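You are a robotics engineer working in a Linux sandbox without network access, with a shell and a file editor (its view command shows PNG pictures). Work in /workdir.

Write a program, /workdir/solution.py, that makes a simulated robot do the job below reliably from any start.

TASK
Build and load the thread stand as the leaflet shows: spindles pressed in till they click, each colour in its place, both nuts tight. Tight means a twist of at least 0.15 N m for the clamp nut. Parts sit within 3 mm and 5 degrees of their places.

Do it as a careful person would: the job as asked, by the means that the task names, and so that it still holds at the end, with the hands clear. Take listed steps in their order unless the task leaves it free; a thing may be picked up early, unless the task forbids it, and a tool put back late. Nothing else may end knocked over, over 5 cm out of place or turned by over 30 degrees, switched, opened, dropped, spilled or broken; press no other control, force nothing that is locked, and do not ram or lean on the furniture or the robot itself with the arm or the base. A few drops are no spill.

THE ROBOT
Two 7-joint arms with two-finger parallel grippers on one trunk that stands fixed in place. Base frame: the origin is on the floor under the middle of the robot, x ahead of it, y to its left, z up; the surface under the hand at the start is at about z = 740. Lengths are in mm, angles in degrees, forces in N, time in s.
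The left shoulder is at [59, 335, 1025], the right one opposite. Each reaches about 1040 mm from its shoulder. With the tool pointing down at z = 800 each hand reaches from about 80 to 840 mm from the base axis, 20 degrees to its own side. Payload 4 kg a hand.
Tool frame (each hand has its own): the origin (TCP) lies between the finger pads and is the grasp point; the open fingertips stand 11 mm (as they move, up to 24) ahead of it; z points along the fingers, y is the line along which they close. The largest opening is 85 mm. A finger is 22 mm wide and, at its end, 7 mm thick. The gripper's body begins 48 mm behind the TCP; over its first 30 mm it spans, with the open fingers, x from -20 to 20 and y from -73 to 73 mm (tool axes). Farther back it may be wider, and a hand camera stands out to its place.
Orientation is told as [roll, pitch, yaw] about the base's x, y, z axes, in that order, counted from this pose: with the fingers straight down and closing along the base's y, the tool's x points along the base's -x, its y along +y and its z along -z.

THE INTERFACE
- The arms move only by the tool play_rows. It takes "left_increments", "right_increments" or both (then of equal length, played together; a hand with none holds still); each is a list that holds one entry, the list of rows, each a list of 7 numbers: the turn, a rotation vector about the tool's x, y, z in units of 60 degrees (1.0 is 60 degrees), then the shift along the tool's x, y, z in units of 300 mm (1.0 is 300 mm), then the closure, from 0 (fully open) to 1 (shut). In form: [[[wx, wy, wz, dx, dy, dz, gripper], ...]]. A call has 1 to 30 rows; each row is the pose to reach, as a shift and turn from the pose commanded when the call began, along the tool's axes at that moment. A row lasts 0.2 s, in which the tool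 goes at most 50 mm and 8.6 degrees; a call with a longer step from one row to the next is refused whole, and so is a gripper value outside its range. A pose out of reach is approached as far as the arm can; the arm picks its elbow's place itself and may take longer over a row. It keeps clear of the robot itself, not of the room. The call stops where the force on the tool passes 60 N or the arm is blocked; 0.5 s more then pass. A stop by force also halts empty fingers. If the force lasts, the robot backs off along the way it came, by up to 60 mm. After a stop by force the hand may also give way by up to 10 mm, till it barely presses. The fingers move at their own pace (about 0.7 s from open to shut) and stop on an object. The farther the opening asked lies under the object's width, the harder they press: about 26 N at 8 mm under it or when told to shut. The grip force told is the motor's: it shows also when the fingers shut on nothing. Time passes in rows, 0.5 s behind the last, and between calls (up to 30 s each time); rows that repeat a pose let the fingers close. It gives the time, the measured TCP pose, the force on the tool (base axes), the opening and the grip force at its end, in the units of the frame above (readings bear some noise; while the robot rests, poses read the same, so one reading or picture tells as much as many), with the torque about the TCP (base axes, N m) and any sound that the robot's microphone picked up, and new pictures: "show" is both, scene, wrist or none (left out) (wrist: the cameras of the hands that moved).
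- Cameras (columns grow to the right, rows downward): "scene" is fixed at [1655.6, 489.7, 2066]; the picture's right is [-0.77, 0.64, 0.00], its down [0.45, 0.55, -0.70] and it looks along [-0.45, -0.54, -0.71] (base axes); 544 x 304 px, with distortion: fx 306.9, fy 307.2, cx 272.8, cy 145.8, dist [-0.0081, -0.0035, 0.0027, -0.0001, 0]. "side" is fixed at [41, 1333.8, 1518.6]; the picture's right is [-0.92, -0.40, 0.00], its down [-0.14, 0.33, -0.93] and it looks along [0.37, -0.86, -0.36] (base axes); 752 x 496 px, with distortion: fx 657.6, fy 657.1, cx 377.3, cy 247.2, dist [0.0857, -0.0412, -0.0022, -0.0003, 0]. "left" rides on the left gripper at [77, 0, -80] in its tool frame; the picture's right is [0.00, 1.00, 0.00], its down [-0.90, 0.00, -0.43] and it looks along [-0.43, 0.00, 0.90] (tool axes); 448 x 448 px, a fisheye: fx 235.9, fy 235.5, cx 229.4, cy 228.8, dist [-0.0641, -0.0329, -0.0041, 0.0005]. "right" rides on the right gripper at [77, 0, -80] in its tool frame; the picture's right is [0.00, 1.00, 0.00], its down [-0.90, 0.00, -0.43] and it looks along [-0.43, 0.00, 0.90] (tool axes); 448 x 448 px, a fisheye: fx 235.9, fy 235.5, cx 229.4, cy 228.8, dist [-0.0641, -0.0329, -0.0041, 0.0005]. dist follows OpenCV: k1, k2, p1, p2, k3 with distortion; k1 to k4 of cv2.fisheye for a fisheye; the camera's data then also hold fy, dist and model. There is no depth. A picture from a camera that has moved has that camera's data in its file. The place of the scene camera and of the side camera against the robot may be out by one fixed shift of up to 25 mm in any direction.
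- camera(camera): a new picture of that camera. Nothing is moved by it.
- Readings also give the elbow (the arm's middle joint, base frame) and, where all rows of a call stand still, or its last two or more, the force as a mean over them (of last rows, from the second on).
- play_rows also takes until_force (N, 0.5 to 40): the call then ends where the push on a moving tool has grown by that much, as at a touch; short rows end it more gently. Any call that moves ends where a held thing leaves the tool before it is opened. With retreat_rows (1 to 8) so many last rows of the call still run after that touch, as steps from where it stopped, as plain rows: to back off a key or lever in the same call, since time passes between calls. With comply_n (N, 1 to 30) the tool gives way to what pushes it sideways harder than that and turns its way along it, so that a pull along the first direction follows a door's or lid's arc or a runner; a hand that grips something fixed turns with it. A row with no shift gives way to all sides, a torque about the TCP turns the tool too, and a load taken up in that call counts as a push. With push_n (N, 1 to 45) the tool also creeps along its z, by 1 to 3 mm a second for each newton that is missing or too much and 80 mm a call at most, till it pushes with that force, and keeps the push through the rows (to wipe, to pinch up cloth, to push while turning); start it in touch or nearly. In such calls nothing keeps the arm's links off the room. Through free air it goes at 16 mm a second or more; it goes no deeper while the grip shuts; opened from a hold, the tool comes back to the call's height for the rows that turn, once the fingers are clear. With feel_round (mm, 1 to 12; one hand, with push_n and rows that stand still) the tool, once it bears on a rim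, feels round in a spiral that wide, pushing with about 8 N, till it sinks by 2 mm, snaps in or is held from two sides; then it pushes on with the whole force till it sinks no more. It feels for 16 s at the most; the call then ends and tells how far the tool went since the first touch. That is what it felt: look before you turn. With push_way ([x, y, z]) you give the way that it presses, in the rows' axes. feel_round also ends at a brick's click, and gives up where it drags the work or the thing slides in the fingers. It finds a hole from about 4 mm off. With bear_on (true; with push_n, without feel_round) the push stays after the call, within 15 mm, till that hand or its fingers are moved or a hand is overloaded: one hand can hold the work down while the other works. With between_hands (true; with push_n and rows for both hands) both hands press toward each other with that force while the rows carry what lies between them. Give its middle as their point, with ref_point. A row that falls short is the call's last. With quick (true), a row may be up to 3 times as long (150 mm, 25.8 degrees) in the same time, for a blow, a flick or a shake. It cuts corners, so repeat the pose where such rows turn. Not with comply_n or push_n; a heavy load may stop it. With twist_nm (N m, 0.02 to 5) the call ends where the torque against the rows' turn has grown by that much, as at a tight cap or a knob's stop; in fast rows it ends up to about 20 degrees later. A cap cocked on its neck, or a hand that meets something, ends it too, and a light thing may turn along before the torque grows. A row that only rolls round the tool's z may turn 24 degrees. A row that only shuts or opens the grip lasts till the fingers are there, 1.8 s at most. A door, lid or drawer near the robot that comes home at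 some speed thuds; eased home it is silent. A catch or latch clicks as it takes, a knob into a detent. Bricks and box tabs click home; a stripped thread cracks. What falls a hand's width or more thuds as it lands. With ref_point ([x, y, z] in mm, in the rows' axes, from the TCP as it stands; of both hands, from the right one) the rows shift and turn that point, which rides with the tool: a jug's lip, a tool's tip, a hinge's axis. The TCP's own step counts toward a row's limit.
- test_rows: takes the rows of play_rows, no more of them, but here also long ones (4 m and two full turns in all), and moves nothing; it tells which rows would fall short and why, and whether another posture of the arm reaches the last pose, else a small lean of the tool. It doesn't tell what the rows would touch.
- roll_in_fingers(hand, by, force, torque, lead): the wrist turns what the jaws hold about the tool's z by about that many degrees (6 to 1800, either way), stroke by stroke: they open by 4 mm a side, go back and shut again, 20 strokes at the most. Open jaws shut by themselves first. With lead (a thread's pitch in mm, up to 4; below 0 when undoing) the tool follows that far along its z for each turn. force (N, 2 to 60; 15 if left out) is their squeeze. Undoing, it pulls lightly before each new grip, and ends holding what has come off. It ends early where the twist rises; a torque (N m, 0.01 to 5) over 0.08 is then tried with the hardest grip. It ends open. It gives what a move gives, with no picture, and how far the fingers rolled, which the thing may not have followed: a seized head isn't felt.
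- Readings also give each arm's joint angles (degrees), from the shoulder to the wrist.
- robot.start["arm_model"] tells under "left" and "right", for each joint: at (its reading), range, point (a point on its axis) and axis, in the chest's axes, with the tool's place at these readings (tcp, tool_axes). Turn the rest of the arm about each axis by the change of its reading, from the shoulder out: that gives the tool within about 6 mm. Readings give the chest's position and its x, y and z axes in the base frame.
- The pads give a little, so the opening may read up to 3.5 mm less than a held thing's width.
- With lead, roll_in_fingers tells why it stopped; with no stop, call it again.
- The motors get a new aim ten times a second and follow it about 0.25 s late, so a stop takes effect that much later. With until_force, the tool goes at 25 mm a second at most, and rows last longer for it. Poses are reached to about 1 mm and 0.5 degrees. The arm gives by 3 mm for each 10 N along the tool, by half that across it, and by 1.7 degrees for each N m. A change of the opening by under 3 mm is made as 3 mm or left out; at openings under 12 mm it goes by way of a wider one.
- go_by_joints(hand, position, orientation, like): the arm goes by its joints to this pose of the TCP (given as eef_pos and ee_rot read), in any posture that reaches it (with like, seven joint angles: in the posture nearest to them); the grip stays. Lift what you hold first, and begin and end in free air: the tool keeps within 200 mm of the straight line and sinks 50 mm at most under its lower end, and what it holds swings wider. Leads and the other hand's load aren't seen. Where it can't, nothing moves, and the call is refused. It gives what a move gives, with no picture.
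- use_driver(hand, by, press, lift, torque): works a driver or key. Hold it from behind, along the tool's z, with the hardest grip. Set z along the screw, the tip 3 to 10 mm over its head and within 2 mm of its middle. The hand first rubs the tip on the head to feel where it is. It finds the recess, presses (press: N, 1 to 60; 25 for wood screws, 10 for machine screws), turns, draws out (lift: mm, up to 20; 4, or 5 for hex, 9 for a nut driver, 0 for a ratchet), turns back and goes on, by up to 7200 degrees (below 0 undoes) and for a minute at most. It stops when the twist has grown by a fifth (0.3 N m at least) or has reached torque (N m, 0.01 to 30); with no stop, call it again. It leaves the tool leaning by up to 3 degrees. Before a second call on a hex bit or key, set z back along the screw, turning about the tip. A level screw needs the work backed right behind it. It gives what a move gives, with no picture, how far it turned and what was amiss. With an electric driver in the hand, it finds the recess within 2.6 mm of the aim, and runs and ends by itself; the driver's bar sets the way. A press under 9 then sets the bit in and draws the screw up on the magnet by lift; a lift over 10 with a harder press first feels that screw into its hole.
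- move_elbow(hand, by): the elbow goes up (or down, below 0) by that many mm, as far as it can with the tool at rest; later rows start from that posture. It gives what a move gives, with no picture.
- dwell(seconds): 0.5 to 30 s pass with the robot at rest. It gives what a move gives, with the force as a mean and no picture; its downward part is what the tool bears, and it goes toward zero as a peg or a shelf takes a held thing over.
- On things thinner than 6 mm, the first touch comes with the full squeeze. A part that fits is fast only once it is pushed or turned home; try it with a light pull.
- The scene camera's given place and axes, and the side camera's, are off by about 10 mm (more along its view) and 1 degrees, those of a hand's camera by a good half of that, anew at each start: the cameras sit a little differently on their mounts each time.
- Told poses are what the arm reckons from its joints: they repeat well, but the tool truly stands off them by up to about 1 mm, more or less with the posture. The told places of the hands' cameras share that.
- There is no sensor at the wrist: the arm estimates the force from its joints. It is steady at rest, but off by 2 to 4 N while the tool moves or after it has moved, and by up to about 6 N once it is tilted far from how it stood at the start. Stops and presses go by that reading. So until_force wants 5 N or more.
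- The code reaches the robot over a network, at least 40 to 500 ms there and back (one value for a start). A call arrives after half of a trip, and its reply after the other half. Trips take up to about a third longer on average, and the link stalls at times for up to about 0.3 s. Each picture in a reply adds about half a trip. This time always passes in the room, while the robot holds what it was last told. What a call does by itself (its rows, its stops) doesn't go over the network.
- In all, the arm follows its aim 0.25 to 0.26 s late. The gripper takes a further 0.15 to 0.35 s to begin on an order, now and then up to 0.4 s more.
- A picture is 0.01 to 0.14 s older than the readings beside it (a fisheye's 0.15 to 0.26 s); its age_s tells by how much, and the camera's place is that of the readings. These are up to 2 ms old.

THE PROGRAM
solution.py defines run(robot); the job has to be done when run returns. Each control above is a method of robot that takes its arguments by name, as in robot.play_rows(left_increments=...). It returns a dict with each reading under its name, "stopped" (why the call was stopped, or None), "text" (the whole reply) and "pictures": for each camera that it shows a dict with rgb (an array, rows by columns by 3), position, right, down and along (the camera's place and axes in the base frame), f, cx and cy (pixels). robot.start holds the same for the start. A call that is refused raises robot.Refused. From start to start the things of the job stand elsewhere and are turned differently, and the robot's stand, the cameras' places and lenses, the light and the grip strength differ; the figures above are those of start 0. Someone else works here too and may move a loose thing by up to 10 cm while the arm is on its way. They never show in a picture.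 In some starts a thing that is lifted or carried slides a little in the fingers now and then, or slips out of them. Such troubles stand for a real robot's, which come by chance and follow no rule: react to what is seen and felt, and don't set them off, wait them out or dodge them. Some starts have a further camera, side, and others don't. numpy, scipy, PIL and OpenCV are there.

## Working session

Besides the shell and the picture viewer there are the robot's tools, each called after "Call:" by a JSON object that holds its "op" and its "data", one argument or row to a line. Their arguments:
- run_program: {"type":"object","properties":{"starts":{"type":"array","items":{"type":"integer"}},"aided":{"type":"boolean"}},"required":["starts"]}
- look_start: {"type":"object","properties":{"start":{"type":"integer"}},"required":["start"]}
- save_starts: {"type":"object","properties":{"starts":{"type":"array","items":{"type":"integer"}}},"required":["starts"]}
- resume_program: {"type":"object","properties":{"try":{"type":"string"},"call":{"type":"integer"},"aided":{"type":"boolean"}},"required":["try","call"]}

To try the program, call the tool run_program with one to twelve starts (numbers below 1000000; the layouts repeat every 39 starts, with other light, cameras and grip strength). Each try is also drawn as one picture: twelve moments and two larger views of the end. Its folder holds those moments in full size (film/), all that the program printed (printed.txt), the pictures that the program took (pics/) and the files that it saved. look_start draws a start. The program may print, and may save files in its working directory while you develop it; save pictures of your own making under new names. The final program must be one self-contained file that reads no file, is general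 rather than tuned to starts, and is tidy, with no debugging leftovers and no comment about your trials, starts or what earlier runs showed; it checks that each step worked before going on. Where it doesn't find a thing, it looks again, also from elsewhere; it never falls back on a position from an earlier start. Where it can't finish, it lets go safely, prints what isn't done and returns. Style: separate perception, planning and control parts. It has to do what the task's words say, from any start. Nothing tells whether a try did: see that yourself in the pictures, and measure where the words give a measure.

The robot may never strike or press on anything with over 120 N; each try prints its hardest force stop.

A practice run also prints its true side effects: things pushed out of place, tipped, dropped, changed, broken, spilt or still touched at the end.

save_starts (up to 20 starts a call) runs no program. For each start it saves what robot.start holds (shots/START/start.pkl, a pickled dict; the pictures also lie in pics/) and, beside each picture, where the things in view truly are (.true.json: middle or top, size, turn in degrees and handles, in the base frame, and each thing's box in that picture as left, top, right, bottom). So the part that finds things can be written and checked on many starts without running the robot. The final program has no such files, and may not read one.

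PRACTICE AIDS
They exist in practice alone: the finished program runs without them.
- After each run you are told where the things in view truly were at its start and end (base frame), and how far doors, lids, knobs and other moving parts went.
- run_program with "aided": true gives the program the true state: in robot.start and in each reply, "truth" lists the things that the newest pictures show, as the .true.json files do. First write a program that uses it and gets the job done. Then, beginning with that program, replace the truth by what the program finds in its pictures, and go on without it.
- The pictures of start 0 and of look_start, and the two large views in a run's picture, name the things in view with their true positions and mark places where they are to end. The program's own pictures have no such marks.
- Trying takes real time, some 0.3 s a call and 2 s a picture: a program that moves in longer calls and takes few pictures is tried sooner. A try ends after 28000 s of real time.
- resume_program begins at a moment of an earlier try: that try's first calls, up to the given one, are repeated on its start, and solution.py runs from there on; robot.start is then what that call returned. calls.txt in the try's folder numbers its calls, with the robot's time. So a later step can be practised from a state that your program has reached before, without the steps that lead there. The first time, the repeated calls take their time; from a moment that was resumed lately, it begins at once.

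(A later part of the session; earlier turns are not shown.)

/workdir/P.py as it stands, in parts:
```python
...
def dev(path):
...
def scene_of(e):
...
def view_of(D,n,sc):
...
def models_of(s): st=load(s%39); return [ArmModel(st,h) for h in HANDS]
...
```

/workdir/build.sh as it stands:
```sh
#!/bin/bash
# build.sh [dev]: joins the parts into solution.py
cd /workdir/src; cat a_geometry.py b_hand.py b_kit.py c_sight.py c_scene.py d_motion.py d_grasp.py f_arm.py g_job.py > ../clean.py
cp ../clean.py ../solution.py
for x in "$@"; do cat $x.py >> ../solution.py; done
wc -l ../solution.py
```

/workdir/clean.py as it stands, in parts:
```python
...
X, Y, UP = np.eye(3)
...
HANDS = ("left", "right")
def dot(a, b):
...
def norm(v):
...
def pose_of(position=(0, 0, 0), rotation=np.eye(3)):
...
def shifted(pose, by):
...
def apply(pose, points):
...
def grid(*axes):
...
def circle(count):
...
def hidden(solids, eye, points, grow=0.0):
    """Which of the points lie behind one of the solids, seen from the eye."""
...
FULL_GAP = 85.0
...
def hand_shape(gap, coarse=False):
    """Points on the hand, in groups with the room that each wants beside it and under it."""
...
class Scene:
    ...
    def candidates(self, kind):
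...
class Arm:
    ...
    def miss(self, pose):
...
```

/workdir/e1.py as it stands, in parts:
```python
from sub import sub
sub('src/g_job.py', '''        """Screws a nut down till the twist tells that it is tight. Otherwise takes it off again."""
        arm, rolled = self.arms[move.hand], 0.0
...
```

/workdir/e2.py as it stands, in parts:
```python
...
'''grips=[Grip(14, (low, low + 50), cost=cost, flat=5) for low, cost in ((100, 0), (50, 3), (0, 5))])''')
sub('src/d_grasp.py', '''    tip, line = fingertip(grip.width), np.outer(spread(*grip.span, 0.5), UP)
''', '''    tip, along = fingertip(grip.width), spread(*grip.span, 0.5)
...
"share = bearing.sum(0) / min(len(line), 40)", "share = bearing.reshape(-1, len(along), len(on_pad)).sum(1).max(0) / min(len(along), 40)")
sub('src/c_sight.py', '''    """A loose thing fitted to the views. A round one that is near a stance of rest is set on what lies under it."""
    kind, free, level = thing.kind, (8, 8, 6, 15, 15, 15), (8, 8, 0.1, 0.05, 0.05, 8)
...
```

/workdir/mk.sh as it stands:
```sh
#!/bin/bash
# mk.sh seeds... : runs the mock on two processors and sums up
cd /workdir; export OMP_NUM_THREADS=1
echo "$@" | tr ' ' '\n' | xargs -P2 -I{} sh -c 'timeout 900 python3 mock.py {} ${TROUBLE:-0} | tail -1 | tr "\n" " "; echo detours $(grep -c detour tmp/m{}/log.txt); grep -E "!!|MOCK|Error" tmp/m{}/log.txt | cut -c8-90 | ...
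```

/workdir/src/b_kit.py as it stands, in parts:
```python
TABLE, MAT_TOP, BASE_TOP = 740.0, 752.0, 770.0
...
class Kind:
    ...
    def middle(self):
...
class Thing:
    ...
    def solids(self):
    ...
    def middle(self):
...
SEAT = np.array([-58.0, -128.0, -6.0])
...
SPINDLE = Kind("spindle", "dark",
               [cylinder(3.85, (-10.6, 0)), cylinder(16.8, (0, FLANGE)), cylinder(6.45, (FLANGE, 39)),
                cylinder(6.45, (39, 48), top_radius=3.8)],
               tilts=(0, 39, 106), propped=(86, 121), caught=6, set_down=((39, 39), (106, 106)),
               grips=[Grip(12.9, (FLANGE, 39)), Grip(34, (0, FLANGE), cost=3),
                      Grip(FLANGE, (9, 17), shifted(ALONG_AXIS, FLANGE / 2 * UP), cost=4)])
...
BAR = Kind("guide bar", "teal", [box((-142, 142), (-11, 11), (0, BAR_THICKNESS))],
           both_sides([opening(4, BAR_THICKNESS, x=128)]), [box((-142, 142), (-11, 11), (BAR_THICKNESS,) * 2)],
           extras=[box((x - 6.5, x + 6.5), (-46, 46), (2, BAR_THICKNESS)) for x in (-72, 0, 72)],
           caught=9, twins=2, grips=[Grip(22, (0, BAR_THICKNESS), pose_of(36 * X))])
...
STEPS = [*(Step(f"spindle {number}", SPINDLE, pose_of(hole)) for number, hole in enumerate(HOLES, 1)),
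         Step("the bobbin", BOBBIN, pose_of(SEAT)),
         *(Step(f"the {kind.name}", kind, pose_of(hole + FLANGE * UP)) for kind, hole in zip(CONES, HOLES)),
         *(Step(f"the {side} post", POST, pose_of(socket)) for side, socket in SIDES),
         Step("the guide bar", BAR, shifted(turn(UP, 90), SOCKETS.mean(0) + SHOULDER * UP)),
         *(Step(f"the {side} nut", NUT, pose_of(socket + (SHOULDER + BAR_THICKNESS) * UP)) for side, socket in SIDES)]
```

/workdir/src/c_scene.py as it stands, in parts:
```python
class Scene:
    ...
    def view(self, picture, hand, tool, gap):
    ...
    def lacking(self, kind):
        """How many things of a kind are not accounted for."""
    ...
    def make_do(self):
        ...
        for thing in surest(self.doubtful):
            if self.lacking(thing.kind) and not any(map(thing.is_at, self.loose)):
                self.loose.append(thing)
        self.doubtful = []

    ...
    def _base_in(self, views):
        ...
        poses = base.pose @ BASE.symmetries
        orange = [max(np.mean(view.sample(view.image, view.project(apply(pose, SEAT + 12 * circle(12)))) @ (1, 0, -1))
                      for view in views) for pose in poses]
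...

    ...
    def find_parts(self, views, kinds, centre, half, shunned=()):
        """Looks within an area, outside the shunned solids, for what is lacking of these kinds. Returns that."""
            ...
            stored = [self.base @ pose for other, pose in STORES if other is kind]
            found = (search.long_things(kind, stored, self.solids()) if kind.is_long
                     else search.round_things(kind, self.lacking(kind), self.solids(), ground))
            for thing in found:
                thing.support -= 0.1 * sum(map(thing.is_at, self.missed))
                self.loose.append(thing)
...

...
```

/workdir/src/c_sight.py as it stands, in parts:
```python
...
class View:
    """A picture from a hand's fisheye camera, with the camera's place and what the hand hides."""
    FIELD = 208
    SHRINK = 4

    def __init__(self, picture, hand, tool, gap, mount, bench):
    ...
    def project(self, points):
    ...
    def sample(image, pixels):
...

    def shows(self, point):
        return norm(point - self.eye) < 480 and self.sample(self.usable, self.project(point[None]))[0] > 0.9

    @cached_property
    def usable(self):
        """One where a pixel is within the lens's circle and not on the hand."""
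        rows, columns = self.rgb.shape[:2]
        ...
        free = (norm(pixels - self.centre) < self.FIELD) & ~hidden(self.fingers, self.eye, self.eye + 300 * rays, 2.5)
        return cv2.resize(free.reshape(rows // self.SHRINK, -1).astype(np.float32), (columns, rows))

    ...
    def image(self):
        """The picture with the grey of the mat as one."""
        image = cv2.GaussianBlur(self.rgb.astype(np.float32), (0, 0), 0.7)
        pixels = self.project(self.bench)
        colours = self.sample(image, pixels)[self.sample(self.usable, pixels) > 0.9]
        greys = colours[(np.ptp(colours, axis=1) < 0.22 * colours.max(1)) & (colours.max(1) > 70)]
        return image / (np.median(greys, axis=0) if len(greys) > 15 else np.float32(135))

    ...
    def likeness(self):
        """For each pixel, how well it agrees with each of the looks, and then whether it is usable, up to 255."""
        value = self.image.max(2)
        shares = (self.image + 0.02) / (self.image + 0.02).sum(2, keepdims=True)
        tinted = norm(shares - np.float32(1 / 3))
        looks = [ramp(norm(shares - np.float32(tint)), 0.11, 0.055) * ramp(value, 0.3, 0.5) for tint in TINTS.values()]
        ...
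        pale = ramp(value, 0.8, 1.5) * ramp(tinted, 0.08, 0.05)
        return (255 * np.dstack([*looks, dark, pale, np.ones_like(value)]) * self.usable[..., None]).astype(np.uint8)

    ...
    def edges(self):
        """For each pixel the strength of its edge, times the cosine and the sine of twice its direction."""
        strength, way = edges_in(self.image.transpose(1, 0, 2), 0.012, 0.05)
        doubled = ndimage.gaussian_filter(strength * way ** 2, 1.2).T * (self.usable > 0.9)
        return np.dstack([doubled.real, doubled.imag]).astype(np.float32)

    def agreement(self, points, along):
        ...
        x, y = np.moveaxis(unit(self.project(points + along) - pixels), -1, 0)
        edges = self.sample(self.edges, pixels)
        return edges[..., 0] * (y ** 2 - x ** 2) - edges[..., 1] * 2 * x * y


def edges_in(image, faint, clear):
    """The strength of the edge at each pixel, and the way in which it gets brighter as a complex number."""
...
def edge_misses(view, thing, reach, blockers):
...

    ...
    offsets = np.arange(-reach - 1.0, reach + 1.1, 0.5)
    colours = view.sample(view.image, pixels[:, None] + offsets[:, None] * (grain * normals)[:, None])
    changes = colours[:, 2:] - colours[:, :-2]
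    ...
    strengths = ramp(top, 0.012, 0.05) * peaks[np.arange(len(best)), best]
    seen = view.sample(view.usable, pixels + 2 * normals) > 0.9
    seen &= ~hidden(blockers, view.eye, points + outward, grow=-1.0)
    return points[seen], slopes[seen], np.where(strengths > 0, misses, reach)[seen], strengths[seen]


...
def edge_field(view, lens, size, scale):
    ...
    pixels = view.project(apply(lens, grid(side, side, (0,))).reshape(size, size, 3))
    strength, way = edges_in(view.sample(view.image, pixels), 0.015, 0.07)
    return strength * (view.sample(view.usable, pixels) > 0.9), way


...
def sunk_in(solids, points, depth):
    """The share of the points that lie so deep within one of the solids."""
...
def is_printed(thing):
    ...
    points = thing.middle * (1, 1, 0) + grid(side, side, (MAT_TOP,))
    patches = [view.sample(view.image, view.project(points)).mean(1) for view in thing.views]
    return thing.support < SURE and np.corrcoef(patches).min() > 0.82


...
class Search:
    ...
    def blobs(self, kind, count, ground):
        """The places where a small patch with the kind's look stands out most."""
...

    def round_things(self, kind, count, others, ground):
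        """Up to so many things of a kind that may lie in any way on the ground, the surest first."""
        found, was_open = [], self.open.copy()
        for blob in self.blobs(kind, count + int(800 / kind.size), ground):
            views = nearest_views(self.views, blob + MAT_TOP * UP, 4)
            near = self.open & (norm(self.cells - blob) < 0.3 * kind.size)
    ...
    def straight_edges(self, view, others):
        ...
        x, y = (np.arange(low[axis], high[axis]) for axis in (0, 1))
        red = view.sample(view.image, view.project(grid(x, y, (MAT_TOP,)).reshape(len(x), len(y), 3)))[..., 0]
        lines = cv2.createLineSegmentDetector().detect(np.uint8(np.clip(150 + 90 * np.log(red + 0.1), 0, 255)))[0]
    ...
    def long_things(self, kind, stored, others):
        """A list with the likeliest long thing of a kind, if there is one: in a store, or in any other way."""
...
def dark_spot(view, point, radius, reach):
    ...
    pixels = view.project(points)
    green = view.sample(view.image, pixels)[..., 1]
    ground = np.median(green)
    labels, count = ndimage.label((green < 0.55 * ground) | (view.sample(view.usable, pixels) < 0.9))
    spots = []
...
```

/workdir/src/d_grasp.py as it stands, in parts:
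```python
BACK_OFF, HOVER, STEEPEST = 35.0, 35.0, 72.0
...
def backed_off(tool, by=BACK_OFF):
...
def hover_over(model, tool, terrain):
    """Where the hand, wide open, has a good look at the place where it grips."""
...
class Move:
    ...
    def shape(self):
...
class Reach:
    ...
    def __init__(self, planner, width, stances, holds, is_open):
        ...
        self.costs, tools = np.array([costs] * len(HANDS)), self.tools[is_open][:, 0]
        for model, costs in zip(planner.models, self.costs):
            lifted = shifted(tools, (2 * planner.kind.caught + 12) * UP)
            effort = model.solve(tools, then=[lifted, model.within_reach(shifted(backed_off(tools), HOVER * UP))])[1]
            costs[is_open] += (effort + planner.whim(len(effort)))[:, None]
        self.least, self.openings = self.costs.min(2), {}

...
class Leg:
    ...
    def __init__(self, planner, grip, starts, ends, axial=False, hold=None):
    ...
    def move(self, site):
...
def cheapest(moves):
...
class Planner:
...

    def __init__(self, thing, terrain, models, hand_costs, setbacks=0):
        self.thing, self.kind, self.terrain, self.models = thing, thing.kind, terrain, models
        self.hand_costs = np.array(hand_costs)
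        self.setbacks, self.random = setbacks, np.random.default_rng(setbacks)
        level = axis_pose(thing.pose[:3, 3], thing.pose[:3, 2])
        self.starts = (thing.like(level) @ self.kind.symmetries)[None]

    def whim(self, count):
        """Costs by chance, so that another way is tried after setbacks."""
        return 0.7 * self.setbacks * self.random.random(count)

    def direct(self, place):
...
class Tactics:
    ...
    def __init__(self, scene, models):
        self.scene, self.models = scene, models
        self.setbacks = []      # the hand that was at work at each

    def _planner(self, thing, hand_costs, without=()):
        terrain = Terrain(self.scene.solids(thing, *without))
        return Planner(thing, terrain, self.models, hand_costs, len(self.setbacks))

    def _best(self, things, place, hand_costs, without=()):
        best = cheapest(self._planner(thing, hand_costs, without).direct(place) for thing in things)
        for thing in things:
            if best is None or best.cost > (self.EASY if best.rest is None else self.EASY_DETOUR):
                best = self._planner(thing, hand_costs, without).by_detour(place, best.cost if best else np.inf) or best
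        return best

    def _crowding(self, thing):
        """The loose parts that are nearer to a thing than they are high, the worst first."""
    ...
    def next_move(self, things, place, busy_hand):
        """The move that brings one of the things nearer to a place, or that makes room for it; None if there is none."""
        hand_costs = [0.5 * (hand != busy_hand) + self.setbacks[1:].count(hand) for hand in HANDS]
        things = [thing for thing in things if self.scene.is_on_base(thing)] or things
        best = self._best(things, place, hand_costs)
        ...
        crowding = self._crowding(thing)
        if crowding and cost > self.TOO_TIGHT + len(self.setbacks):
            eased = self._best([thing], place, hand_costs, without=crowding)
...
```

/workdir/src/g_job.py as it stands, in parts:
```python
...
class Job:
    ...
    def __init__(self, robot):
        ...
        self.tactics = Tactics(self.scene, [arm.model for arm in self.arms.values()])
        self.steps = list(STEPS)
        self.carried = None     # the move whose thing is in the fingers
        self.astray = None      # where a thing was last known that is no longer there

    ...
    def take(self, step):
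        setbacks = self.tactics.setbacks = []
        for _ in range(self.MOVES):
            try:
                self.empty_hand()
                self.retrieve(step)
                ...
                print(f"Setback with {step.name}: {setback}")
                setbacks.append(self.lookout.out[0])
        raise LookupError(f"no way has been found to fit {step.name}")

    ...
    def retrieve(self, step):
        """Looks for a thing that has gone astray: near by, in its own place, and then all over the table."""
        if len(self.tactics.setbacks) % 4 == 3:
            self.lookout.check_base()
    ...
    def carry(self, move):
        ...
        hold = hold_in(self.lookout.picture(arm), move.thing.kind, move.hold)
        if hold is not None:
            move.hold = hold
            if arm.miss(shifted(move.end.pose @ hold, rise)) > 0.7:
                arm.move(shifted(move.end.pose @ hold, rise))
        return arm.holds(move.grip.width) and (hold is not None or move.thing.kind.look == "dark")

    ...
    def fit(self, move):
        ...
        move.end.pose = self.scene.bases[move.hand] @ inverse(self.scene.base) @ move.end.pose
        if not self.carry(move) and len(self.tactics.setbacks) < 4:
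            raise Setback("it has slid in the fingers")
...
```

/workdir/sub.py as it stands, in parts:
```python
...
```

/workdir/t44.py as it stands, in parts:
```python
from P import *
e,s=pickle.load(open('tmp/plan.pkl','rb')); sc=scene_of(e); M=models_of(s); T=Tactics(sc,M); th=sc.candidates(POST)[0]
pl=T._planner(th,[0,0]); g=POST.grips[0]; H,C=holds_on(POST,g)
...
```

```bash
cd /workdir && cat > e3.py <<'EOF'
from sub import sub
sub('src/c_sight.py',
'''    FIELD = 208
    SHRINK = 4
''', '''    FIELD, SHRINK, ONE = 208, 4, np.float32(8192)
''',
'''    def shows(self, point):
        return norm(point - self.eye) < 480 and self.sample(self.usable, self.project(point[None]))[0] > 0.9
''', '''    def colours(self, pixels):
        return self.sample(self.image, pixels) / self.ONE

    def is_usable(self, pixels):
        return self.sample(self.usable, pixels) > 230

    def shows(self, point):
        return norm(point - self.eye) < 480 and self.is_usable(self.project(point[None]))[0]
''',
'"""One where a pixel is within', '"""255 where a pixel is within',
"return cv2.resize(free.reshape(rows // self.SHRINK, -1).astype(np.float32), (columns, rows))", "return cv2.resize(np.uint8(255 * free).reshape(rows // self.SHRINK, -1), (columns, rows))",
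'"""The picture with the grey of the mat as one."""', '"""The picture with the grey of the mat as ONE."""',
"[self.sample(self.usable, pixels) > 0.9]", "[self.is_usable(pixels)]",
"return image / (np.median(greys, axis=0) if len(greys) > 15 else np.float32(135))", "return np.uint16(self.ONE * image / (np.median(greys, axis=0) if len(greys) > 15 else 135))",
'''        value = self.image.max(2)
        shares = (self.image + 0.02) / (self.image + 0.02).sum(2, keepdims=True)
''', '''        image = self.image / self.ONE
        value, shares = image.max(2), (image + 0.02) / (image + 0.02).sum(2, keepdims=True)
''',
"return (255 * np.dstack([*looks, dark, pale, np.ones_like(value)]) * self.usable[..., None]).astype(np.uint8)", "return np.uint8(np.dstack([*looks, dark, pale, np.ones_like(value)]) * self.usable[..., None])",
"edges_in(self.image.transpose(1, 0, 2), 0.012, 0.05)", "edges_in(self.image.transpose(1, 0, 2) / self.ONE, 0.012, 0.05)",
"* (self.usable > 0.9)\n        return np.dstack([doubled.real, doubled.imag]).astype(np.float32)", "* (self.usable > 230)\n        return np.int16(self.ONE * np.dstack([doubled.real, doubled.imag]))",
"edges = self.sample(self.edges, pixels)", "edges = self.sample(self.edges, pixels) / self.ONE",
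"colours = view.sample(view.image, pixels[:, None] + offsets", "colours = view.colours(pixels[:, None] + offsets",
'''    seen = view.sample(view.usable, pixels + 2 * normals) > 0.9
    seen &= ~hidden(blockers, view.eye, points + outward, grow=-1.0)
''', '''    seen = view.is_usable(pixels + 2 * normals) & ~hidden(blockers, view.eye, points + outward, grow=-1.0)
''',
"edges_in(view.sample(view.image, pixels), 0.015, 0.07)", "edges_in(view.colours(pixels), 0.015, 0.07)",
"strength * (view.sample(view.usable, pixels) > 0.9), way", "strength * view.is_usable(pixels), way",
"view.sample(view.image, view.project(points)).mean(1)", "view.colours(view.project(points)).mean(1)",
"view.sample(view.image, view.project(grid(x, y, (MAT_TOP,)).reshape(len(x), len(y), 3)))", "view.colours(view.project(grid(x, y, (MAT_TOP,)).reshape(len(x), len(y), 3)))",
"green = view.sample(view.image, pixels)[..., 1]", "green = view.colours(pixels)[..., 1]",
"(view.sample(view.usable, pixels) < 0.9))", "~view.is_usable(pixels))")
sub('src/c_scene.py', "view.sample(view.image, view.project(apply(pose, SEAT + 12 * circle(12))))", "view.colours(view.project(apply(pose, SEAT + 12 * circle(12))))",
"thing.support -= 0.1 * sum(map(thing.is_at, self.missed))", "thing.support -= 0.1 * min(sum(map(thing.is_at, self.missed)), 2)")
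sub('src/g_job.py', '''        if hold is not None:
            move.hold = hold
            if arm.miss(shifted(move.end.pose @ hold, rise)) > 0.7:
                arm.move(shifted(move.end.pose @ hold, rise))
''', '''        if hold is not None and move.thing.kind is BAR:     # no other part shows its lean as well as it is known
            move.hold = hold
            arm.move(shifted(move.end.pose @ hold, rise))
''')
EOF
python3 e3.py; grep -n "view.image\|\.usable" src/c_*.py | cut -c1-110; ./lg.sh 52 500 690 170 | grep -v "^ *[0-9.]* recheck" | head -70
```

```text
src/c_sight.py:47:        return self.sample(self.usable, pixels) > 230
src/c_sight.py:81:        return np.uint8(np.dstack([*looks, dark, pale, np.ones_like(value)]) * self.usable[.
src/c_sight.py:87:        doubled = ndimage.gaussian_filter(strength * way ** 2, 1.2).T * (self.usable > 230)
 500.7 r 9 {uf: 10} [401.3,-89.7,796] [-0,9,109] F [0,-0,1] gap 26.8 
 502.7 r 1 [401.4,-88.3,796.2] [-0,9,110] F [1,0,-1] gap 12.8 
 510 r 30 [469.6,17.9,855.6] [18,-9,-100] F [1,-1,-0] gap 12.8 
 515.3 r 18 [510.7,85.1,853.1] [0,-30,-10] F [0,-0,-0] gap 12.8 
 515.3 hold view 66 change [0.7,0.2,0.4] 0.5 true-seen [-0.7,0.6,-1.3] tilt 0/0
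 517.1 r 1 [510,85.2,853.5] [0,-29,-10] F [1,1,-1] gap 12.8 
 520.9 r 13 {uf: 10} [509.8,85.9,810.1] [0,-30,-10] F [0,-1,1] gap 12.8 ["row 13 : TOUCH
 520.9 height 1.3
 520.9 height 1.3
 524.2 r 16 {uf: 25} [509.5,85.6,808.9] [0,-30,-10] F [-1,-0,1] gap 12.8 [heard: snap, "row 12 : TOUCH
 525.7 r 1 [510.7,85.5,809] [0,-30,-10] F [1,-0,0] gap 27.2 
 527.7 r 4 [493.5,88.4,875.1] [0,-30,-10] F [1,2,-1] gap 27.2 
 529.8 r 1 [493.2,88.3,873.8] [0,-30,-10] F [2,0,-1] gap 85.2 
 529.8 PLAN spindle 6: spindle right detour to [413,-102,764] tilt 39 cost 11.1 from [677,-259,765] tilt 106 tool 26 41 hold [21.1,0,31.3] w 12.9 26.9 26.9 7.3s
 546.4 r 15 [480.3,-199.7,950.9] [-0,0,-90] F [2,1,-1] gap 85.2 
 546.4 !! Setback with spindle 6: the right arm finds no way there
 546.4 PLAN spindle 6: spindle right detour to [398,-84,764] tilt 39 cost 11.4 from [677,-259,765] tilt 106 tool 26 41 hold [21.1,0,31.3] w 12.9 26.9 26.9 3.9s
 556.6 r 3 [480.3,-199.7,950.8] [-0,0,-90] F [2,1,-1] gap 85.2 
 556.6 !! Setback with spindle 6: the right arm finds no way there
 556.6 PLAN spindle 6: spindle right detour to [405,-80,764] tilt 39 cost 13.7 from [677,-259,765] tilt 106 tool 26 41 hold [21.1,0,31.3] w 12.9 26.9 26.9 4.6s
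 565 r 3 [480.3,-199.7,950.8] [-0,0,-90] F [2,1,-1] gap 85.2 
 565 !! Setback with spindle 6: the right arm finds no way there
 569.2 r 10 [534.5,30.6,995.5] [14,-14,-47] F [1,0,0] gap 85.2 
 571.7 r 4 [577.1,37.3,997.8] [5,-7,-45] F [1,-0,-0] gap 85.2 
 574.9 r 7 [628.3,-40.6,953.4] [0,19,-60] F [1,-2,-1] gap 85.2 
 574.9 follow base [0,0,0]
 574.9 PLAN spindle 6: spindle right detour to [418,-186,764] tilt 39 cost 15.2 from [677,-259,765] tilt 106 tool 26 41 hold [21.1,0,31.3] w 12.9 26.9 26.9 4.4s
 584.5 r 8 [479.9,-200.4,949.9] [0,-0,-90] F [1,1,-0] gap 85.2 
 584.5 !! Setback with spindle 6: the right arm finds no way there
 584.5 PLAN spindle 6: spindle right detour to [405,-80,764] tilt 39 cost 16.2 from [677,-259,765] tilt 106 tool 26 41 hold [21.1,0,31.3] w 12.9 26.9 26.9 7.4s
 598 r 3 [480.1,-200.2,949.8] [0,-0,-90] F [1,1,-0] gap 85.2 
 598 !! Setback with spindle 6: the right arm finds no way there
 598 PLAN spindle 6: spindle right detour to [409,-104,764] tilt 39 cost 16.4 from [677,-259,765] tilt 106 tool 26 41 hold [-21.1,0,31.3] w 12.9 26.9 26.9 3.5s
 608 r 3 [480.1,-200.3,949.8] [0,-0,-90] F [1,1,-0] gap 85.2 
 608 !! Setback with spindle 6: the right arm finds no way there
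 608 PLAN spindle 6: spindle right detour to [401,-82,764] tilt 39 cost 19.8 from [677,-259,765] tilt 106 tool 26 41 hold [-21.1,0,31.3] w 12.9 26.9 26.9 3.6s
 618.9 r 3 [480.1,-200.2,949.9] [0,-0,-90] F [2,0,-0] gap 85.2 
 618.9 !! Setback with spindle 6: the right arm finds no way there
 624.5 r 10 [534.8,31,996.8] [14,-14,-47] F [0,0,0] gap 85.2 
 627.1 r 4 [577.7,36.8,997.6] [5,-7,-45] F [1,0,0] gap 85.2 
 630.2 r 7 [628.1,-40.6,952.7] [0,20,-60] F [2,0,-2] gap 85.2 
 630.2 follow base [0,0,0]
 630.2 PLAN spindle 6: spindle right detour to [398,-84,764] tilt 39 cost 20.5 from [677,-259,765] tilt 106 tool 26 41 hold [21.1,0,31.3] w 12.9 26.9 26.9 6.7s
 645.6 r 8 [480.1,-200,949.6] [-0,0,-90] F [1,-0,0] gap 85.2 
 645.6 !! Setback with spindle 6: the right arm finds no way there
 645.6 PLAN spindle 6: spindle right detour to [409,-80,764] tilt 39 cost 21.6 from [677,-259,765] tilt 106 tool 26 41 hold [-21.1,0,31.3] w 12.9 26.9 26.9 3.4s
 654.5 r 3 [480.2,-199.9,949.7] [-0,0,-90] F [1,-0,0] gap 85.2 
 654.5 !! Setback with spindle 6: the right arm finds no way there
 654.5 PLAN spindle 6: post left detour to [397,-135,753] tilt 0 cost 4.3 from [621,-225,837] tilt 0 tool 30 30 hold [3.7,0,137.3] w 14 28 28 7.0s
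 667.5 r 13 [329.8,-479.9,1099.1] [0,0,-90] F [1,1,0] gap 85.2 
 673.2 l 22 [599.1,-224.5,956.5] [0,30,180] F [0,1,-2] gap 84.8 
 676.1 l 1 [599,-224.6,956.5] [0,30,180] F [0,1,-2] gap 28.4 
 677.4 l 2 [597.2,-225.9,921.4] [0,30,-179] F [-1,1,-1] gap 28.4 
 680.2 l 9 {uf: 10} [615.2,-225.2,890.3] [0,30,-179] F [-2,1,-2] gap 28.4 
 682.5 l 1 [615.2,-225,890.5] [0,30,-179] F [-1,2,-1] gap 14 
 686.7 l 13 [394.1,-138.1,925.2] [-0,30,-140] F [-0,0,1] gap 14 
 686.7 hold view 75 change [-0.8,-0.8,0.1] 0.3 true-seen [0.8,1.2,-0.9] tilt 0/0
 688.5 l 1 [393.7,-136.1,924.4] [0,30,-140] F [-1,1,-0] gap 14 
```

```bash
cd /workdir && cat > t46.py <<'EOF'
from P import *
s=52; D=dev(s); e=[e for e in D['events'] if e['name']=='plan' and e['t']>=529][0]; del D['views']
sc=scene_of(e); st=[q for q in STEPS if q.name==e['step']][0]; M=models_of(s); T=Tactics(sc,M)
m=T.next_move(sc.candidates(st.kind),sc.base@st.place,e['busy']); model=M[HANDS.index(m.hand)]
tool=m.start.pose@m.hold; ter=Terrain(sc.solids()); hover=hover_over(model,tool,ter); print(m.hand,m.cost,tool[:3,3],tool[:3,2],tool[:3,1],hover[:3,3],hover[:3,2])
for sw in model.SWIVELS:
    print(sw,[ (j[0].round(),h[0].round(),model.spare(j)[0].round()) for j,h in (model.postures(p[None],sw) for p in (hover,tool))], model.solve(hover[None],swivels=[sw])[1])
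print(model.limits)
easy=model.upright(480,200,950); j=model.solve(easy[None])[0][0]
_cf=ArmModel.can_follow
def cf(self,joints,poses):
    for i,pose in enumerate(poses):
        before,joints=joints,self.settle(joints,pose,steps=2)
        if (self.spare(joints) < min(3, self.spare(before) - 1) or np.abs(joints - before).max() > 40 or self.forward(joints)[1][3, 2] < self.LOWEST_ELBOW):
            print('  fails at',i,len(poses),pose[:3,3],joints.round(),self.spare(joints).round(1),self.forward(joints)[1][3,2].round()); return False
    return True
ArmModel.can_follow=cf
print(route(model,j,easy,hover,hand_shape(FULL_GAP),ter,[backed_off(tool),tool]) is not None)
pickle.dump((e,s),open('tmp/plan.pkl','wb'))
EOF
export OMP_NUM_THREADS=1; timeout 300 python3 t46.py
```

```text
right 10.648357539760312 [ 686.49 -243.54  781.58] [-0.24 -0.37 -0.9 ] [ 0.84 -0.54  0.  ] [ 694.79 -230.64  848.04] [-0.15 -0.35 -0.92]
0 [(array([ 17.,  72.,   1.,  23.,  17., 100.,  43.]), np.float64(1159.0), np.float64(11.0)), (array([ 16.,  80.,   1.,  17.,  17., 103.,  43.]), np.float64(1098.0), np.float64(5.0))] [1.8]
15 [(array([ 15.,  72., -14.,  23.,  31., 102.,  40.]), np.float64(1156.0), np.float64(11.0)), (array([ 15.,  80., -14.,  17.,  31., 104.,  41.]), np.float64(1096.0), np.float64(5.0))] [1.82]
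30 [(array([ 12.,  73., -30.,  23.,  45., 104.,  37.]), np.float64(1149.0), np.float64(11.0)), (array([ 13.,  81., -29.,  17.,  45., 105.,  39.]), np.float64(1091.0), np.float64(5.0))] [2.2]
45 [(array([ 10.,  75., -45.,  23.,  59., 106.,  35.]), np.float64(1138.0), np.float64(11.0)), (array([ 11.,  82., -44.,  17.,  60., 107.,  37.]), np.float64(1083.0), np.float64(5.0))] [2.67]
-15 [(array([ 20.,  72.,  17.,  23.,   3., 100.,  46.]), np.float64(1156.0), np.float64(11.0)), (array([ 18.,  80.,  16.,  17.,   3., 102.,  45.]), np.float64(1096.0), np.float64(5.0))] [2.17]
-30 [(array([ 23.,  73.,  32.,  23., -11., 100.,  50.]), np.float64(1149.0), np.float64(11.0)), (array([ 20.,  81.,  32.,  17., -12., 102.,  48.]), np.float64(1091.0), np.float64(5.0))] [2.55]
[[-175.  175.]
 [-126.  126.]
 [-175.  175.]
 [   2.  145.]
 [-175.  175.]
 [-117.  117.]
 [-175.  175.]]
  fails at 12 14 [ 694.79 -230.64  813.04] [ 14.  93.  16. -21.   2. 127.  46.] -33.1 999.0
  fails at 12 14 [ 694.79 -230.64  813.04] [ 14.  93.  16. -21.   2. 127.  46.] -33.1 999.0
  fails at 12 14 [ 694.79 -230.64  813.04] [ 14.  93.  15. -21.   3. 127.  46.] -33.1 999.0
  fails at 14 16 [ 694.79 -230.64  813.04] [ 14.  93.  15. -21.   3. 127.  46.] -33.2 998.0
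  fails at 13 15 [ 694.79 -230.64  813.04] [ 14.  93.  16. -21.   2. 127.  46.] -33.1 999.0
  fails at 13 15 [ 694.79 -230.64  813.04] [ 14.  93.  16. -21.   2. 127.  46.] -33.1 999.0
False
```

```bash
cd /workdir && cat > e4.py <<'EOF'
from sub import sub
sub('src/d_grasp.py', '''        for model, costs in zip(planner.models, self.costs):
            lifted = shifted(tools, (2 * planner.kind.caught + 12) * UP)
            effort = model.solve(tools, then=[lifted, model.within_reach(shifted(backed_off(tools), HOVER * UP))])[1]
            costs[is_open] += (effort + planner.whim(len(effort)))[:, None]
''', '''        onward = [shifted(tools, (2 * planner.kind.caught + 12) * UP), backed_off(tools)]
        for model, costs in zip(planner.models, self.costs):
            effort = model.solve(tools, then=[*onward, model.within_reach(shifted(onward[1], HOVER * UP))])[1]
            costs[is_open] += (effort + planner.distrust(tools))[:, None]
''', "def __init__(self, thing, terrain, models, hand_costs, setbacks=0):", "def __init__(self, thing, terrain, models, hand_costs, failed=()):",
'''        self.hand_costs = np.array(hand_costs)
        self.setbacks, self.random = setbacks, np.random.default_rng(setbacks)
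''', '''        self.hand_costs = np.array(hand_costs)
        self.tried = [stop.pose @ move.hold for move in failed for stop in (move.start, move.end)]
''', '''    def whim(self, count):
        """Costs by chance, so that another way is tried after setbacks."""
        return 0.7 * self.setbacks * self.random.random(count)
''', '''    def distrust(self, tools):
        """Costs for the tool poses that are like those of moves that have failed."""
        return sum(2.0 * (norm(tools[:, :3, 3] - pose[:3, 3]) < 40) * (dot(tools[:, :3, :3], pose[:3, :3]).sum(1) > 2.9)
                   for pose in self.tried)
''', '''        self.setbacks = []      # the hand that was at work at each
''', '''        self.failed = []        # the moves that have not worked
''', "hand_costs, len(self.setbacks))", "hand_costs, self.failed)",
'''    def _best(self, things, place, hand_costs, without=()):
        best = cheapest(self._planner(thing, hand_costs, without).direct(place) for thing in things)
        for thing in things:
            if best is None or best.cost > (self.EASY if best.rest is None else self.EASY_DETOUR):
                best = self._planner(thing, hand_costs, without).by_detour(place, best.cost if best else np.inf) or best
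        return best
''', '''    def _best(self, things, place, hand_costs, without=()):
        best = cheapest(self._planner(thing, hand_costs, without).direct(place) for thing in things)
        for thing in things:
            cost = best.cost if best else np.inf
            if cost > (self.EASY if best and best.rest is None else self.EASY_DETOUR):
                best = self._planner(thing, hand_costs, without).by_detour(place, cost) or best
        return best
''', '''        """The move that brings one of the things nearer to a place, or that makes room for it; None if there is none."""
        hand_costs = [0.5 * (hand != busy_hand) + self.setbacks[1:].count(hand) for hand in HANDS]
''', '''        """The move that brings one of the things nearer to a place, or that makes room for it, or None."""
        hand_costs = [0.5 * (hand != busy_hand) + sum(move.hand == hand for move in self.failed[1:]) for hand in HANDS]
''', "cost > self.TOO_TIGHT + len(self.setbacks):", "cost > self.TOO_TIGHT + len(self.failed) / 2:")
sub('src/g_job.py', '''        setbacks = self.tactics.setbacks = []
        for _ in range(self.MOVES):
            try:
''', '''        self.setbacks, self.tactics.failed = 0, []
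        for _ in range(self.MOVES):
            move = None
            try:
''', '''                setbacks.append(self.lookout.out[0])
''', '''                self.setbacks += 1
                self.tactics.failed += [move] if move else []
''', "if len(self.tactics.setbacks) % 4 == 3:", "if self.setbacks % 4 == 3:", "and len(self.tactics.setbacks) < 4:", "and self.setbacks < 4:",
'''        self.steps = list(STEPS)
''', '''        self.steps = list(STEPS)
        self.setbacks = 0       # how many the present step has had
''')
EOF
python3 e4.py; export OMP_NUM_THREADS=1; timeout 300 python3 t43.py 52 529 | tail -1; grep -v " > " runs/016_start72/log.txt | cut -c1-150 | head -60
```

```text
('right', np.float64(14.099228267520795), array([ 412.9 , -102.19,  763.66]))
   6.5 base [599.4,-11.5,769.8]
  49.5 calibrate left ('[605.2,-15.2,770.3]', '-0.08', '[0.5,-1.8,-6.6,-0.5,0.2,0.7]')
  68.8 calibrate right ('[604.9,-14.6,770.4]', '0.02', '[1.7,3.2,-7.7,-0.8,-0.2,0.3]')
  68.8 search 9 [605.0,-15.0,770.0] [290.0,590.0] views 1 20 28s
  68.8   found red cone [551.0,384.0,786.0] 0.64 tilt 0 true-seen [-1.0,0.2,-0.4] tilt 0/0
  68.8   found yellow cone [491.0,204.0,786.0] 0.81 tilt 0 true-seen [-0.8,-0.1,-0.4] tilt 0/0
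  68.8   found blue cone [678.0,164.0,786.0] 0.74 tilt 0 true-seen [-0.4,0.3,-0.4] tilt 0/0
  68.8   found green cone [650.0,283.0,786.0] 0.67 tilt 0 true-seen [-0.2,0.7,-0.4] tilt 0/0
  68.8   found purple cone [457.0,283.0,786.0] 0.72 tilt 0 true-seen [-0.8,0.5,-0.4] tilt 0/0
  68.8   found white cone [648.0,471.0,760.0] 0.83 tilt 94 true-seen [-0.9,-0.1,-0.9] tilt 94/94
  68.8   found spindle [446.0,-403.0,764.0] 0.94 tilt 106 true-seen [0.1,-0.4,-0.4] tilt 106/106
  68.8   found spindle [737.0,-348.0,764.0] 0.91 tilt 106 true-seen [0.4,-0.5,-0.4] tilt 106/106
  68.8   found spindle [734.0,-258.0,764.0] 0.91 tilt 106 true-seen [0.4,0.4,-0.4] tilt 106/106
  68.8   found spindle [712.0,-190.0,764.0] 0.87 tilt 106 true-seen [-0.2,-0.7,-0.4] tilt 106/106
  68.8   found spindle [485.0,-239.0,772.0] 0.87 tilt 85 true-seen [0.0,-0.2,-1.8] tilt 84/85
  68.8   found spindle [631.0,-240.0,764.0] 0.60 tilt 106 true-seen [-0.3,-0.6,-0.4] tilt 106/106
  68.8   found nut [697.0,-403.0,758.0] 0.99 tilt 0 no truth
  68.8   found nut [645.0,-245.0,765.0] 0.64 tilt 83 no truth
  68.8   found bobbin [510.0,280.0,758.0] 0.82 tilt 0 true-seen [-0.2,0.1,-0.4] tilt 0/0
 101.9 search ['red cone'] [551.0,384.0,786.0] [71.0,71.0] views 21 3 0s
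 101.9   found red cone [551.0,383.0,786.0] 0.82 tilt 0 true-seen [-0.9,0.5,-0.3] tilt 0/0
 110.8 search ['blue cone'] [678.0,164.0,786.0] [71.0,71.0] views 24 3 1s
 110.8   found blue cone [679.0,163.0,786.0] 0.81 tilt 0 true-seen [-0.9,0.7,-0.3] tilt 0/0
 122.9 search ['green cone'] [650.0,283.0,786.0] [71.0,71.0] views 27 3 3s
 122.9   found green cone [651.0,284.0,786.0] 0.78 tilt 0 true-seen [-1.0,0.2,-0.3] tilt 0/0
 140.8 search ['purple cone'] [457.0,283.0,786.0] [71.0,71.0] views 30 3 0s
 140.8   found purple cone [456.0,283.0,786.0] 0.81 tilt 0 true-seen [-0.3,0.5,-0.3] tilt 0/0
 158.0 search ['spindle'] [485.0,-239.0,772.0] [63.0,63.0] views 33 3 1s
 158.0   found spindle [485.0,-239.0,770.0] 0.93 tilt 84 true-seen [0.3,-0.2,-0.3] tilt 84/84
 170.6 search ['spindle'] [631.0,-240.0,764.0] [63.0,63.0] views 36 3 1s
 183.2 search ['nut'] [645.0,-245.0,765.0] [44.0,44.0] views 39 3 0s
 183.2   found nut [645.0,-238.0,765.0] 0.50 tilt 88 no truth
 183.2 search ['spindle', 'nut'] [605.0,-15.0,770.0] [290.0,590.0] views 1 20 4s
 183.2   found nut [379.0,-199.0,752.0] 0.51 tilt 50 no truth
 208.6 search ['nut'] [379.0,-199.0,752.0] [44.0,44.0] views 42 3 1s
 208.6   found nut [374.0,-199.0,753.0] 0.60 tilt 90 no truth
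 208.6 search ['spindle', 'nut'] [605.0,-15.0,770.0] [290.0,590.0] views 1 20 6s
 252.6 search ['spindle', 'nut'] [605.0,-15.0,770.0] [290.0,590.0] views 1 34 15s
 252.6   found spindle [631.0,-240.0,764.0] 0.60 tilt 106 true-seen [-0.3,-0.6,-0.4] tilt 106/106
 252.6   found nut [645.0,-245.0,765.0] 0.64 tilt 83 no truth
 279.5 search ['spindle'] [631.0,-240.0,764.0] [63.0,63.0] views 59 3 1s
 292.6 search ['nut'] [645.0,-245.0,765.0] [44.0,44.0] views 62 3 1s
 292.6   found nut [642.0,-249.0,768.0] 0.49 tilt 81 no truth
 292.6 search ['spindle', 'nut'] [605.0,-15.0,770.0] [290.0,590.0] views 1 34 14s
```

```bash
cd /workdir && cat t35.py; export OMP_NUM_THREADS=1; python3 t35.py 72 631 -240 764 36 37 38 59 60 61 >/dev/null; cp v/a.png v/b.png; python3 t35.py 72 374 -199 753 42 43 44 > /dev/null; python3 - <<'EOF'
import cv2,numpy as np
a,b=cv2.imread('/workdir/v/a.png'),cv2.imread('/workdir/v/b.png'); w=max(a.shape[1],b.shape[1])
p=lambda x:np.pad(x,((0,0),(0,w-x.shape[1]),(0,0)))
cv2.imwrite('/workdir/v/a.png',np.vstack([p(b),p(a)])); print(a.shape,b.shape)
EOF
```

```text
from P import *
# t35.py start x y z views... : crops about a point
D=dev(int(sys.argv[1])); p=np.array(list(map(float,sys.argv[2:5]))); sc=scene_of(D['events'][-1])
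save('v/a.png',montage([draw(view_of(D,int(n),sc),[],p,r=35,size=280,txt=n) for n in sys.argv[5:]],3))
(280, 840, 3) (560, 840, 3)
```

View /workdir/v/a.png

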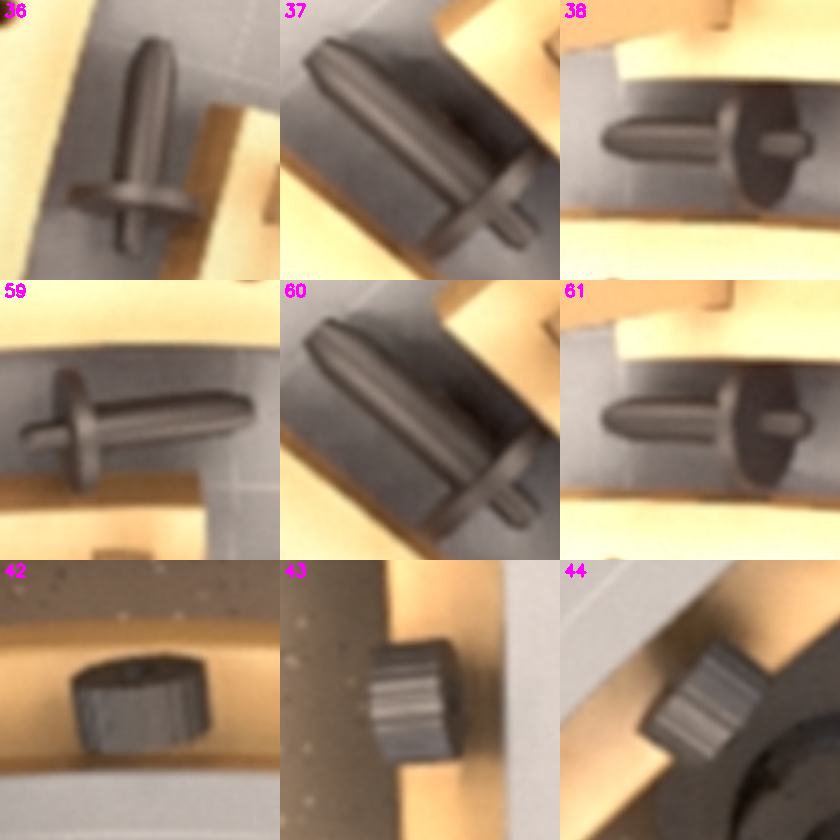

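```bash
cd /workdir && cat t36.py; cat t38.py; export OMP_NUM_THREADS=1; python3 t36.py 72:36 72:42 | cut -c1-200
```

```text
from P import *
# t36.py start:firstview ... : replays a search and tells about each guess
import builtins
_l=likeliest; ims=[]
def likeliest(things,views,others):
    for g in things:
        t=settled(g,views,others); print('   guess',g.middle.round(),round(g.tilt),round(g.support,2),'->',t.middle.round(1),round(t.tilt),round(t.support,2),is_plausible(t,views,others))
        ims.extend(draw(v,[t],r=35,size=200,txt='%d %.2f'%(v.n,t.support)) for v in (views*3)[:3])
    if not things: print('   no guess')
    return _l(things,views,others)
import P; P.likeliest=likeliest
_b=Search.blobs
def blobs(self,*a): r=_b(self,*a); print('blobs',r[:,:2].round().tolist()); return r
Search.blobs=blobs
for a in sys.argv[1:]:
    s,n=map(int,a.split(':')); D=dev(s); e=[e for e in D['events'] if e['name']=='search' and e['views'][0]==n][0]
    sc=scene_of(e); V=[view_of(D,k,sc) for k in e['views']]
    print(a,[(t.middle.round(1),round(t.tilt),round(t.support,2)) for t in sc.find_parts(V,[KINDS[k] for k in e['kinds']],e['centre'],e['half'])])
if ims: save('v/a.png',montage(ims[:24],6))
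from P import *
# t38.py kinds runs... : replays searches for some kinds; tells what is not plain or is lacking
kinds=[KINDS[k] for k in sys.argv[1].split(',')]
for path in sys.argv[2:]:
    try: D=dev(path)
    except Exception: continue
    done=0
    for e in D['events']:
        if e['name']!='search': continue
        sc=scene_of(e); ks=[k for k in kinds if k.name in e['kinds'] and sc.lacking(k)]
        if not ks or len(e['views'])>25 or len(e['views'])>10 and done: continue
        V=[view_of(D,k,sc) for k in e['views']]; done|=len(V)>10; t0=time.time(); n=sum(sc.lacking(k) for k in ks)
        if len(V)>10:
            nx=[q for q in D['events'] if q['t']>e['t']][:1]
            sc.loose+=[t for t in (scene_of(nx[0]).loose if nx else []) if t.kind not in ks and not t.kind.is_long and t.support>.6]
        F=sc.find_parts(V,ks,e['centre'],e['half'],sc.placed([UNDER_BAR]) if len(V)>10 else ())
        odd=[t for t in F if not is_plain(t)]
        if odd or len(F)<n: print(path[5:].replace('_start',':'),'v',e['views'][0],len(V),'%d/%d'%(len(F),n),' | '.join('%s %s t%.0f az%.0f %.2f'%(t.kind.name,t.middle.round().astype(int).tolist(),t.tilt,angle_about(UP,X,t.pose[:3,2]),t.support) for t in odd),'%.0fs'%(time.time()-t0),flush=True)
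blobs [[696.0, -188.0], [696.0, -243.0]]
   guess [ 696. -191.  770.] 121 0.31 -> [ 696.7 -188.4  768. ] 130 0.26 True
   guess [ 696. -191.  764.] 106 0.25 -> [ 698.5 -189.4  760.3] 103 0.25 True
   no guess
72:36 []
blobs [[382.0, -201.0], [365.0, -194.0], [350.0, -184.0], [335.0, -186.0], [360.0, -156.0], [350.0, -224.0]]
   guess [ 382. -199.  753.] 90 0.45 -> [ 381.3 -199.   754. ] 74 0.31 True
   guess [ 377. -201.  753.] 90 0.42 -> [ 374.2 -199.2  753. ] 90 0.59 True
   guess [ 377. -201.  753.] 90 0.38 -> [ 377.8 -197.9  753. ] 90 0.29 True
   guess [ 380. -199.  753.] 90 0.35 -> [ 379.1 -200.6  753. ] 90 0.25 True
   guess [ 375. -199.  753.] 90 0.37 -> [ 374.1 -199.   753. ] 90 0.6 True
   guess [ 375. -199.  753.] 90 0.33 -> [ 374.1 -199.   753. ] 90 0.6 True
   guess [ 375. -199.  753.] 90 0.29 -> [ 377.8 -198.9  753. ] 90 0.26 True
   guess [ 375. -199.  753.] 90 0.29 -> [ 374.2 -199.   753. ] 90 0.58 True
   no guess
   no guess
   no guess
   no guess
72:42 [(array([ 374.1, -199. ,  753. ]), 90, np.float64(0.6))]
```

```bash
cd /workdir && cat > e5.py <<'EOF'
from sub import sub
sub('src/c_sight.py', '''    def round_things(self, kind, count, others, ground):
        """Up to so many things of a kind that may lie in any way on the ground, the surest first."""
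        found, was_open = [], self.open.copy()
        for blob in self.blobs(kind, count + int(800 / kind.size), ground):
''', '''    def round_things(self, kind, count, others, ground, hints):
        """Up to so many things of a kind that lie in any way on the ground, at blobs or hints, the surest first."""
        found, was_open = [], self.open.copy()
        for blob in [*self.blobs(kind, count + int(800 / kind.size), ground), *hints]:
''')
sub('src/c_scene.py', '''            found = (search.long_things(kind, stored, self.solids()) if kind.is_long
                     else search.round_things(kind, self.lacking(kind), self.solids(), ground))
''', '''            hints = [thing.middle * (1, 1, 0) for thing in self.doubtful + self.missed if thing.kind is kind][-6:]
            found = (search.long_things(kind, stored, self.solids()) if kind.is_long
                     else search.round_things(kind, self.lacking(kind), self.solids(), ground, hints))
''', '''            if self.lacking(thing.kind) and not any(map(thing.is_at, self.loose)):
''', '''            is_known = any(map(thing.is_at, self.loose)) or sunk_in(self.solids(), thing.middle[None], -3.0)
            if self.lacking(thing.kind) and not is_known:
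''')
EOF
python3 e5.py; cat > t47.py <<'EOF'
from P import *
D=dev(72); e=[e for e in D['events'] if e['name']=='search' and e['views'][0]==36][0]
sc=scene_of(e); V=[view_of(D,k,sc) for k in e['views']]; sc.doubtful=[Thing(SPINDLE,pose_of(e['centre']-SPINDLE.middle))]
print([(t.middle.round(1),round(t.tilt),round(t.support,2)) for t in sc.find_parts(V,[SPINDLE],e['centre'],e['half'])])
EOF
export OMP_NUM_THREADS=1; python3 t47.py; grep -n "image\|usable" mock.py | head
```

```text
[(array([ 631.3, -240.5,  764.5]), 106, np.float64(0.74))]
```

```bash
cd /workdir && ./build.sh dev && grep -n -i "trouble" mock.py | cut -c1-200 | head -8; timeout 560 ./mk.sh 3 5 9 13
```

```text
2230 ../solution.py
5:seed=int(sys.argv[1]); trouble=float(sys.argv[2]) if len(sys.argv)>2 else 0
89:                if not until_force and len(rows)>4 and rng.random()<trouble*0.01:
93:        if not t and len(rows)>6 and rng.random()<trouble*0.1:
5 time 1112 real 116 placed 18 of 18 detours 3
      3 MOCK go_by_joints
3 time 1182 real 155 placed 18 of 18 detours 6
      2 MOCK go_by_joints
9 time 1162 real 145 placed 18 of 18 detours 7
13 time 687 real 192 placed 6 of 18 detours 3
      4 MOCK go_by_joints
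     14 !!  the bobbin: there is no way to grip it as it was seen
      1 !! Stopped: no way has been found to fit the bobbin. Not done: the bobbin, the red 
```

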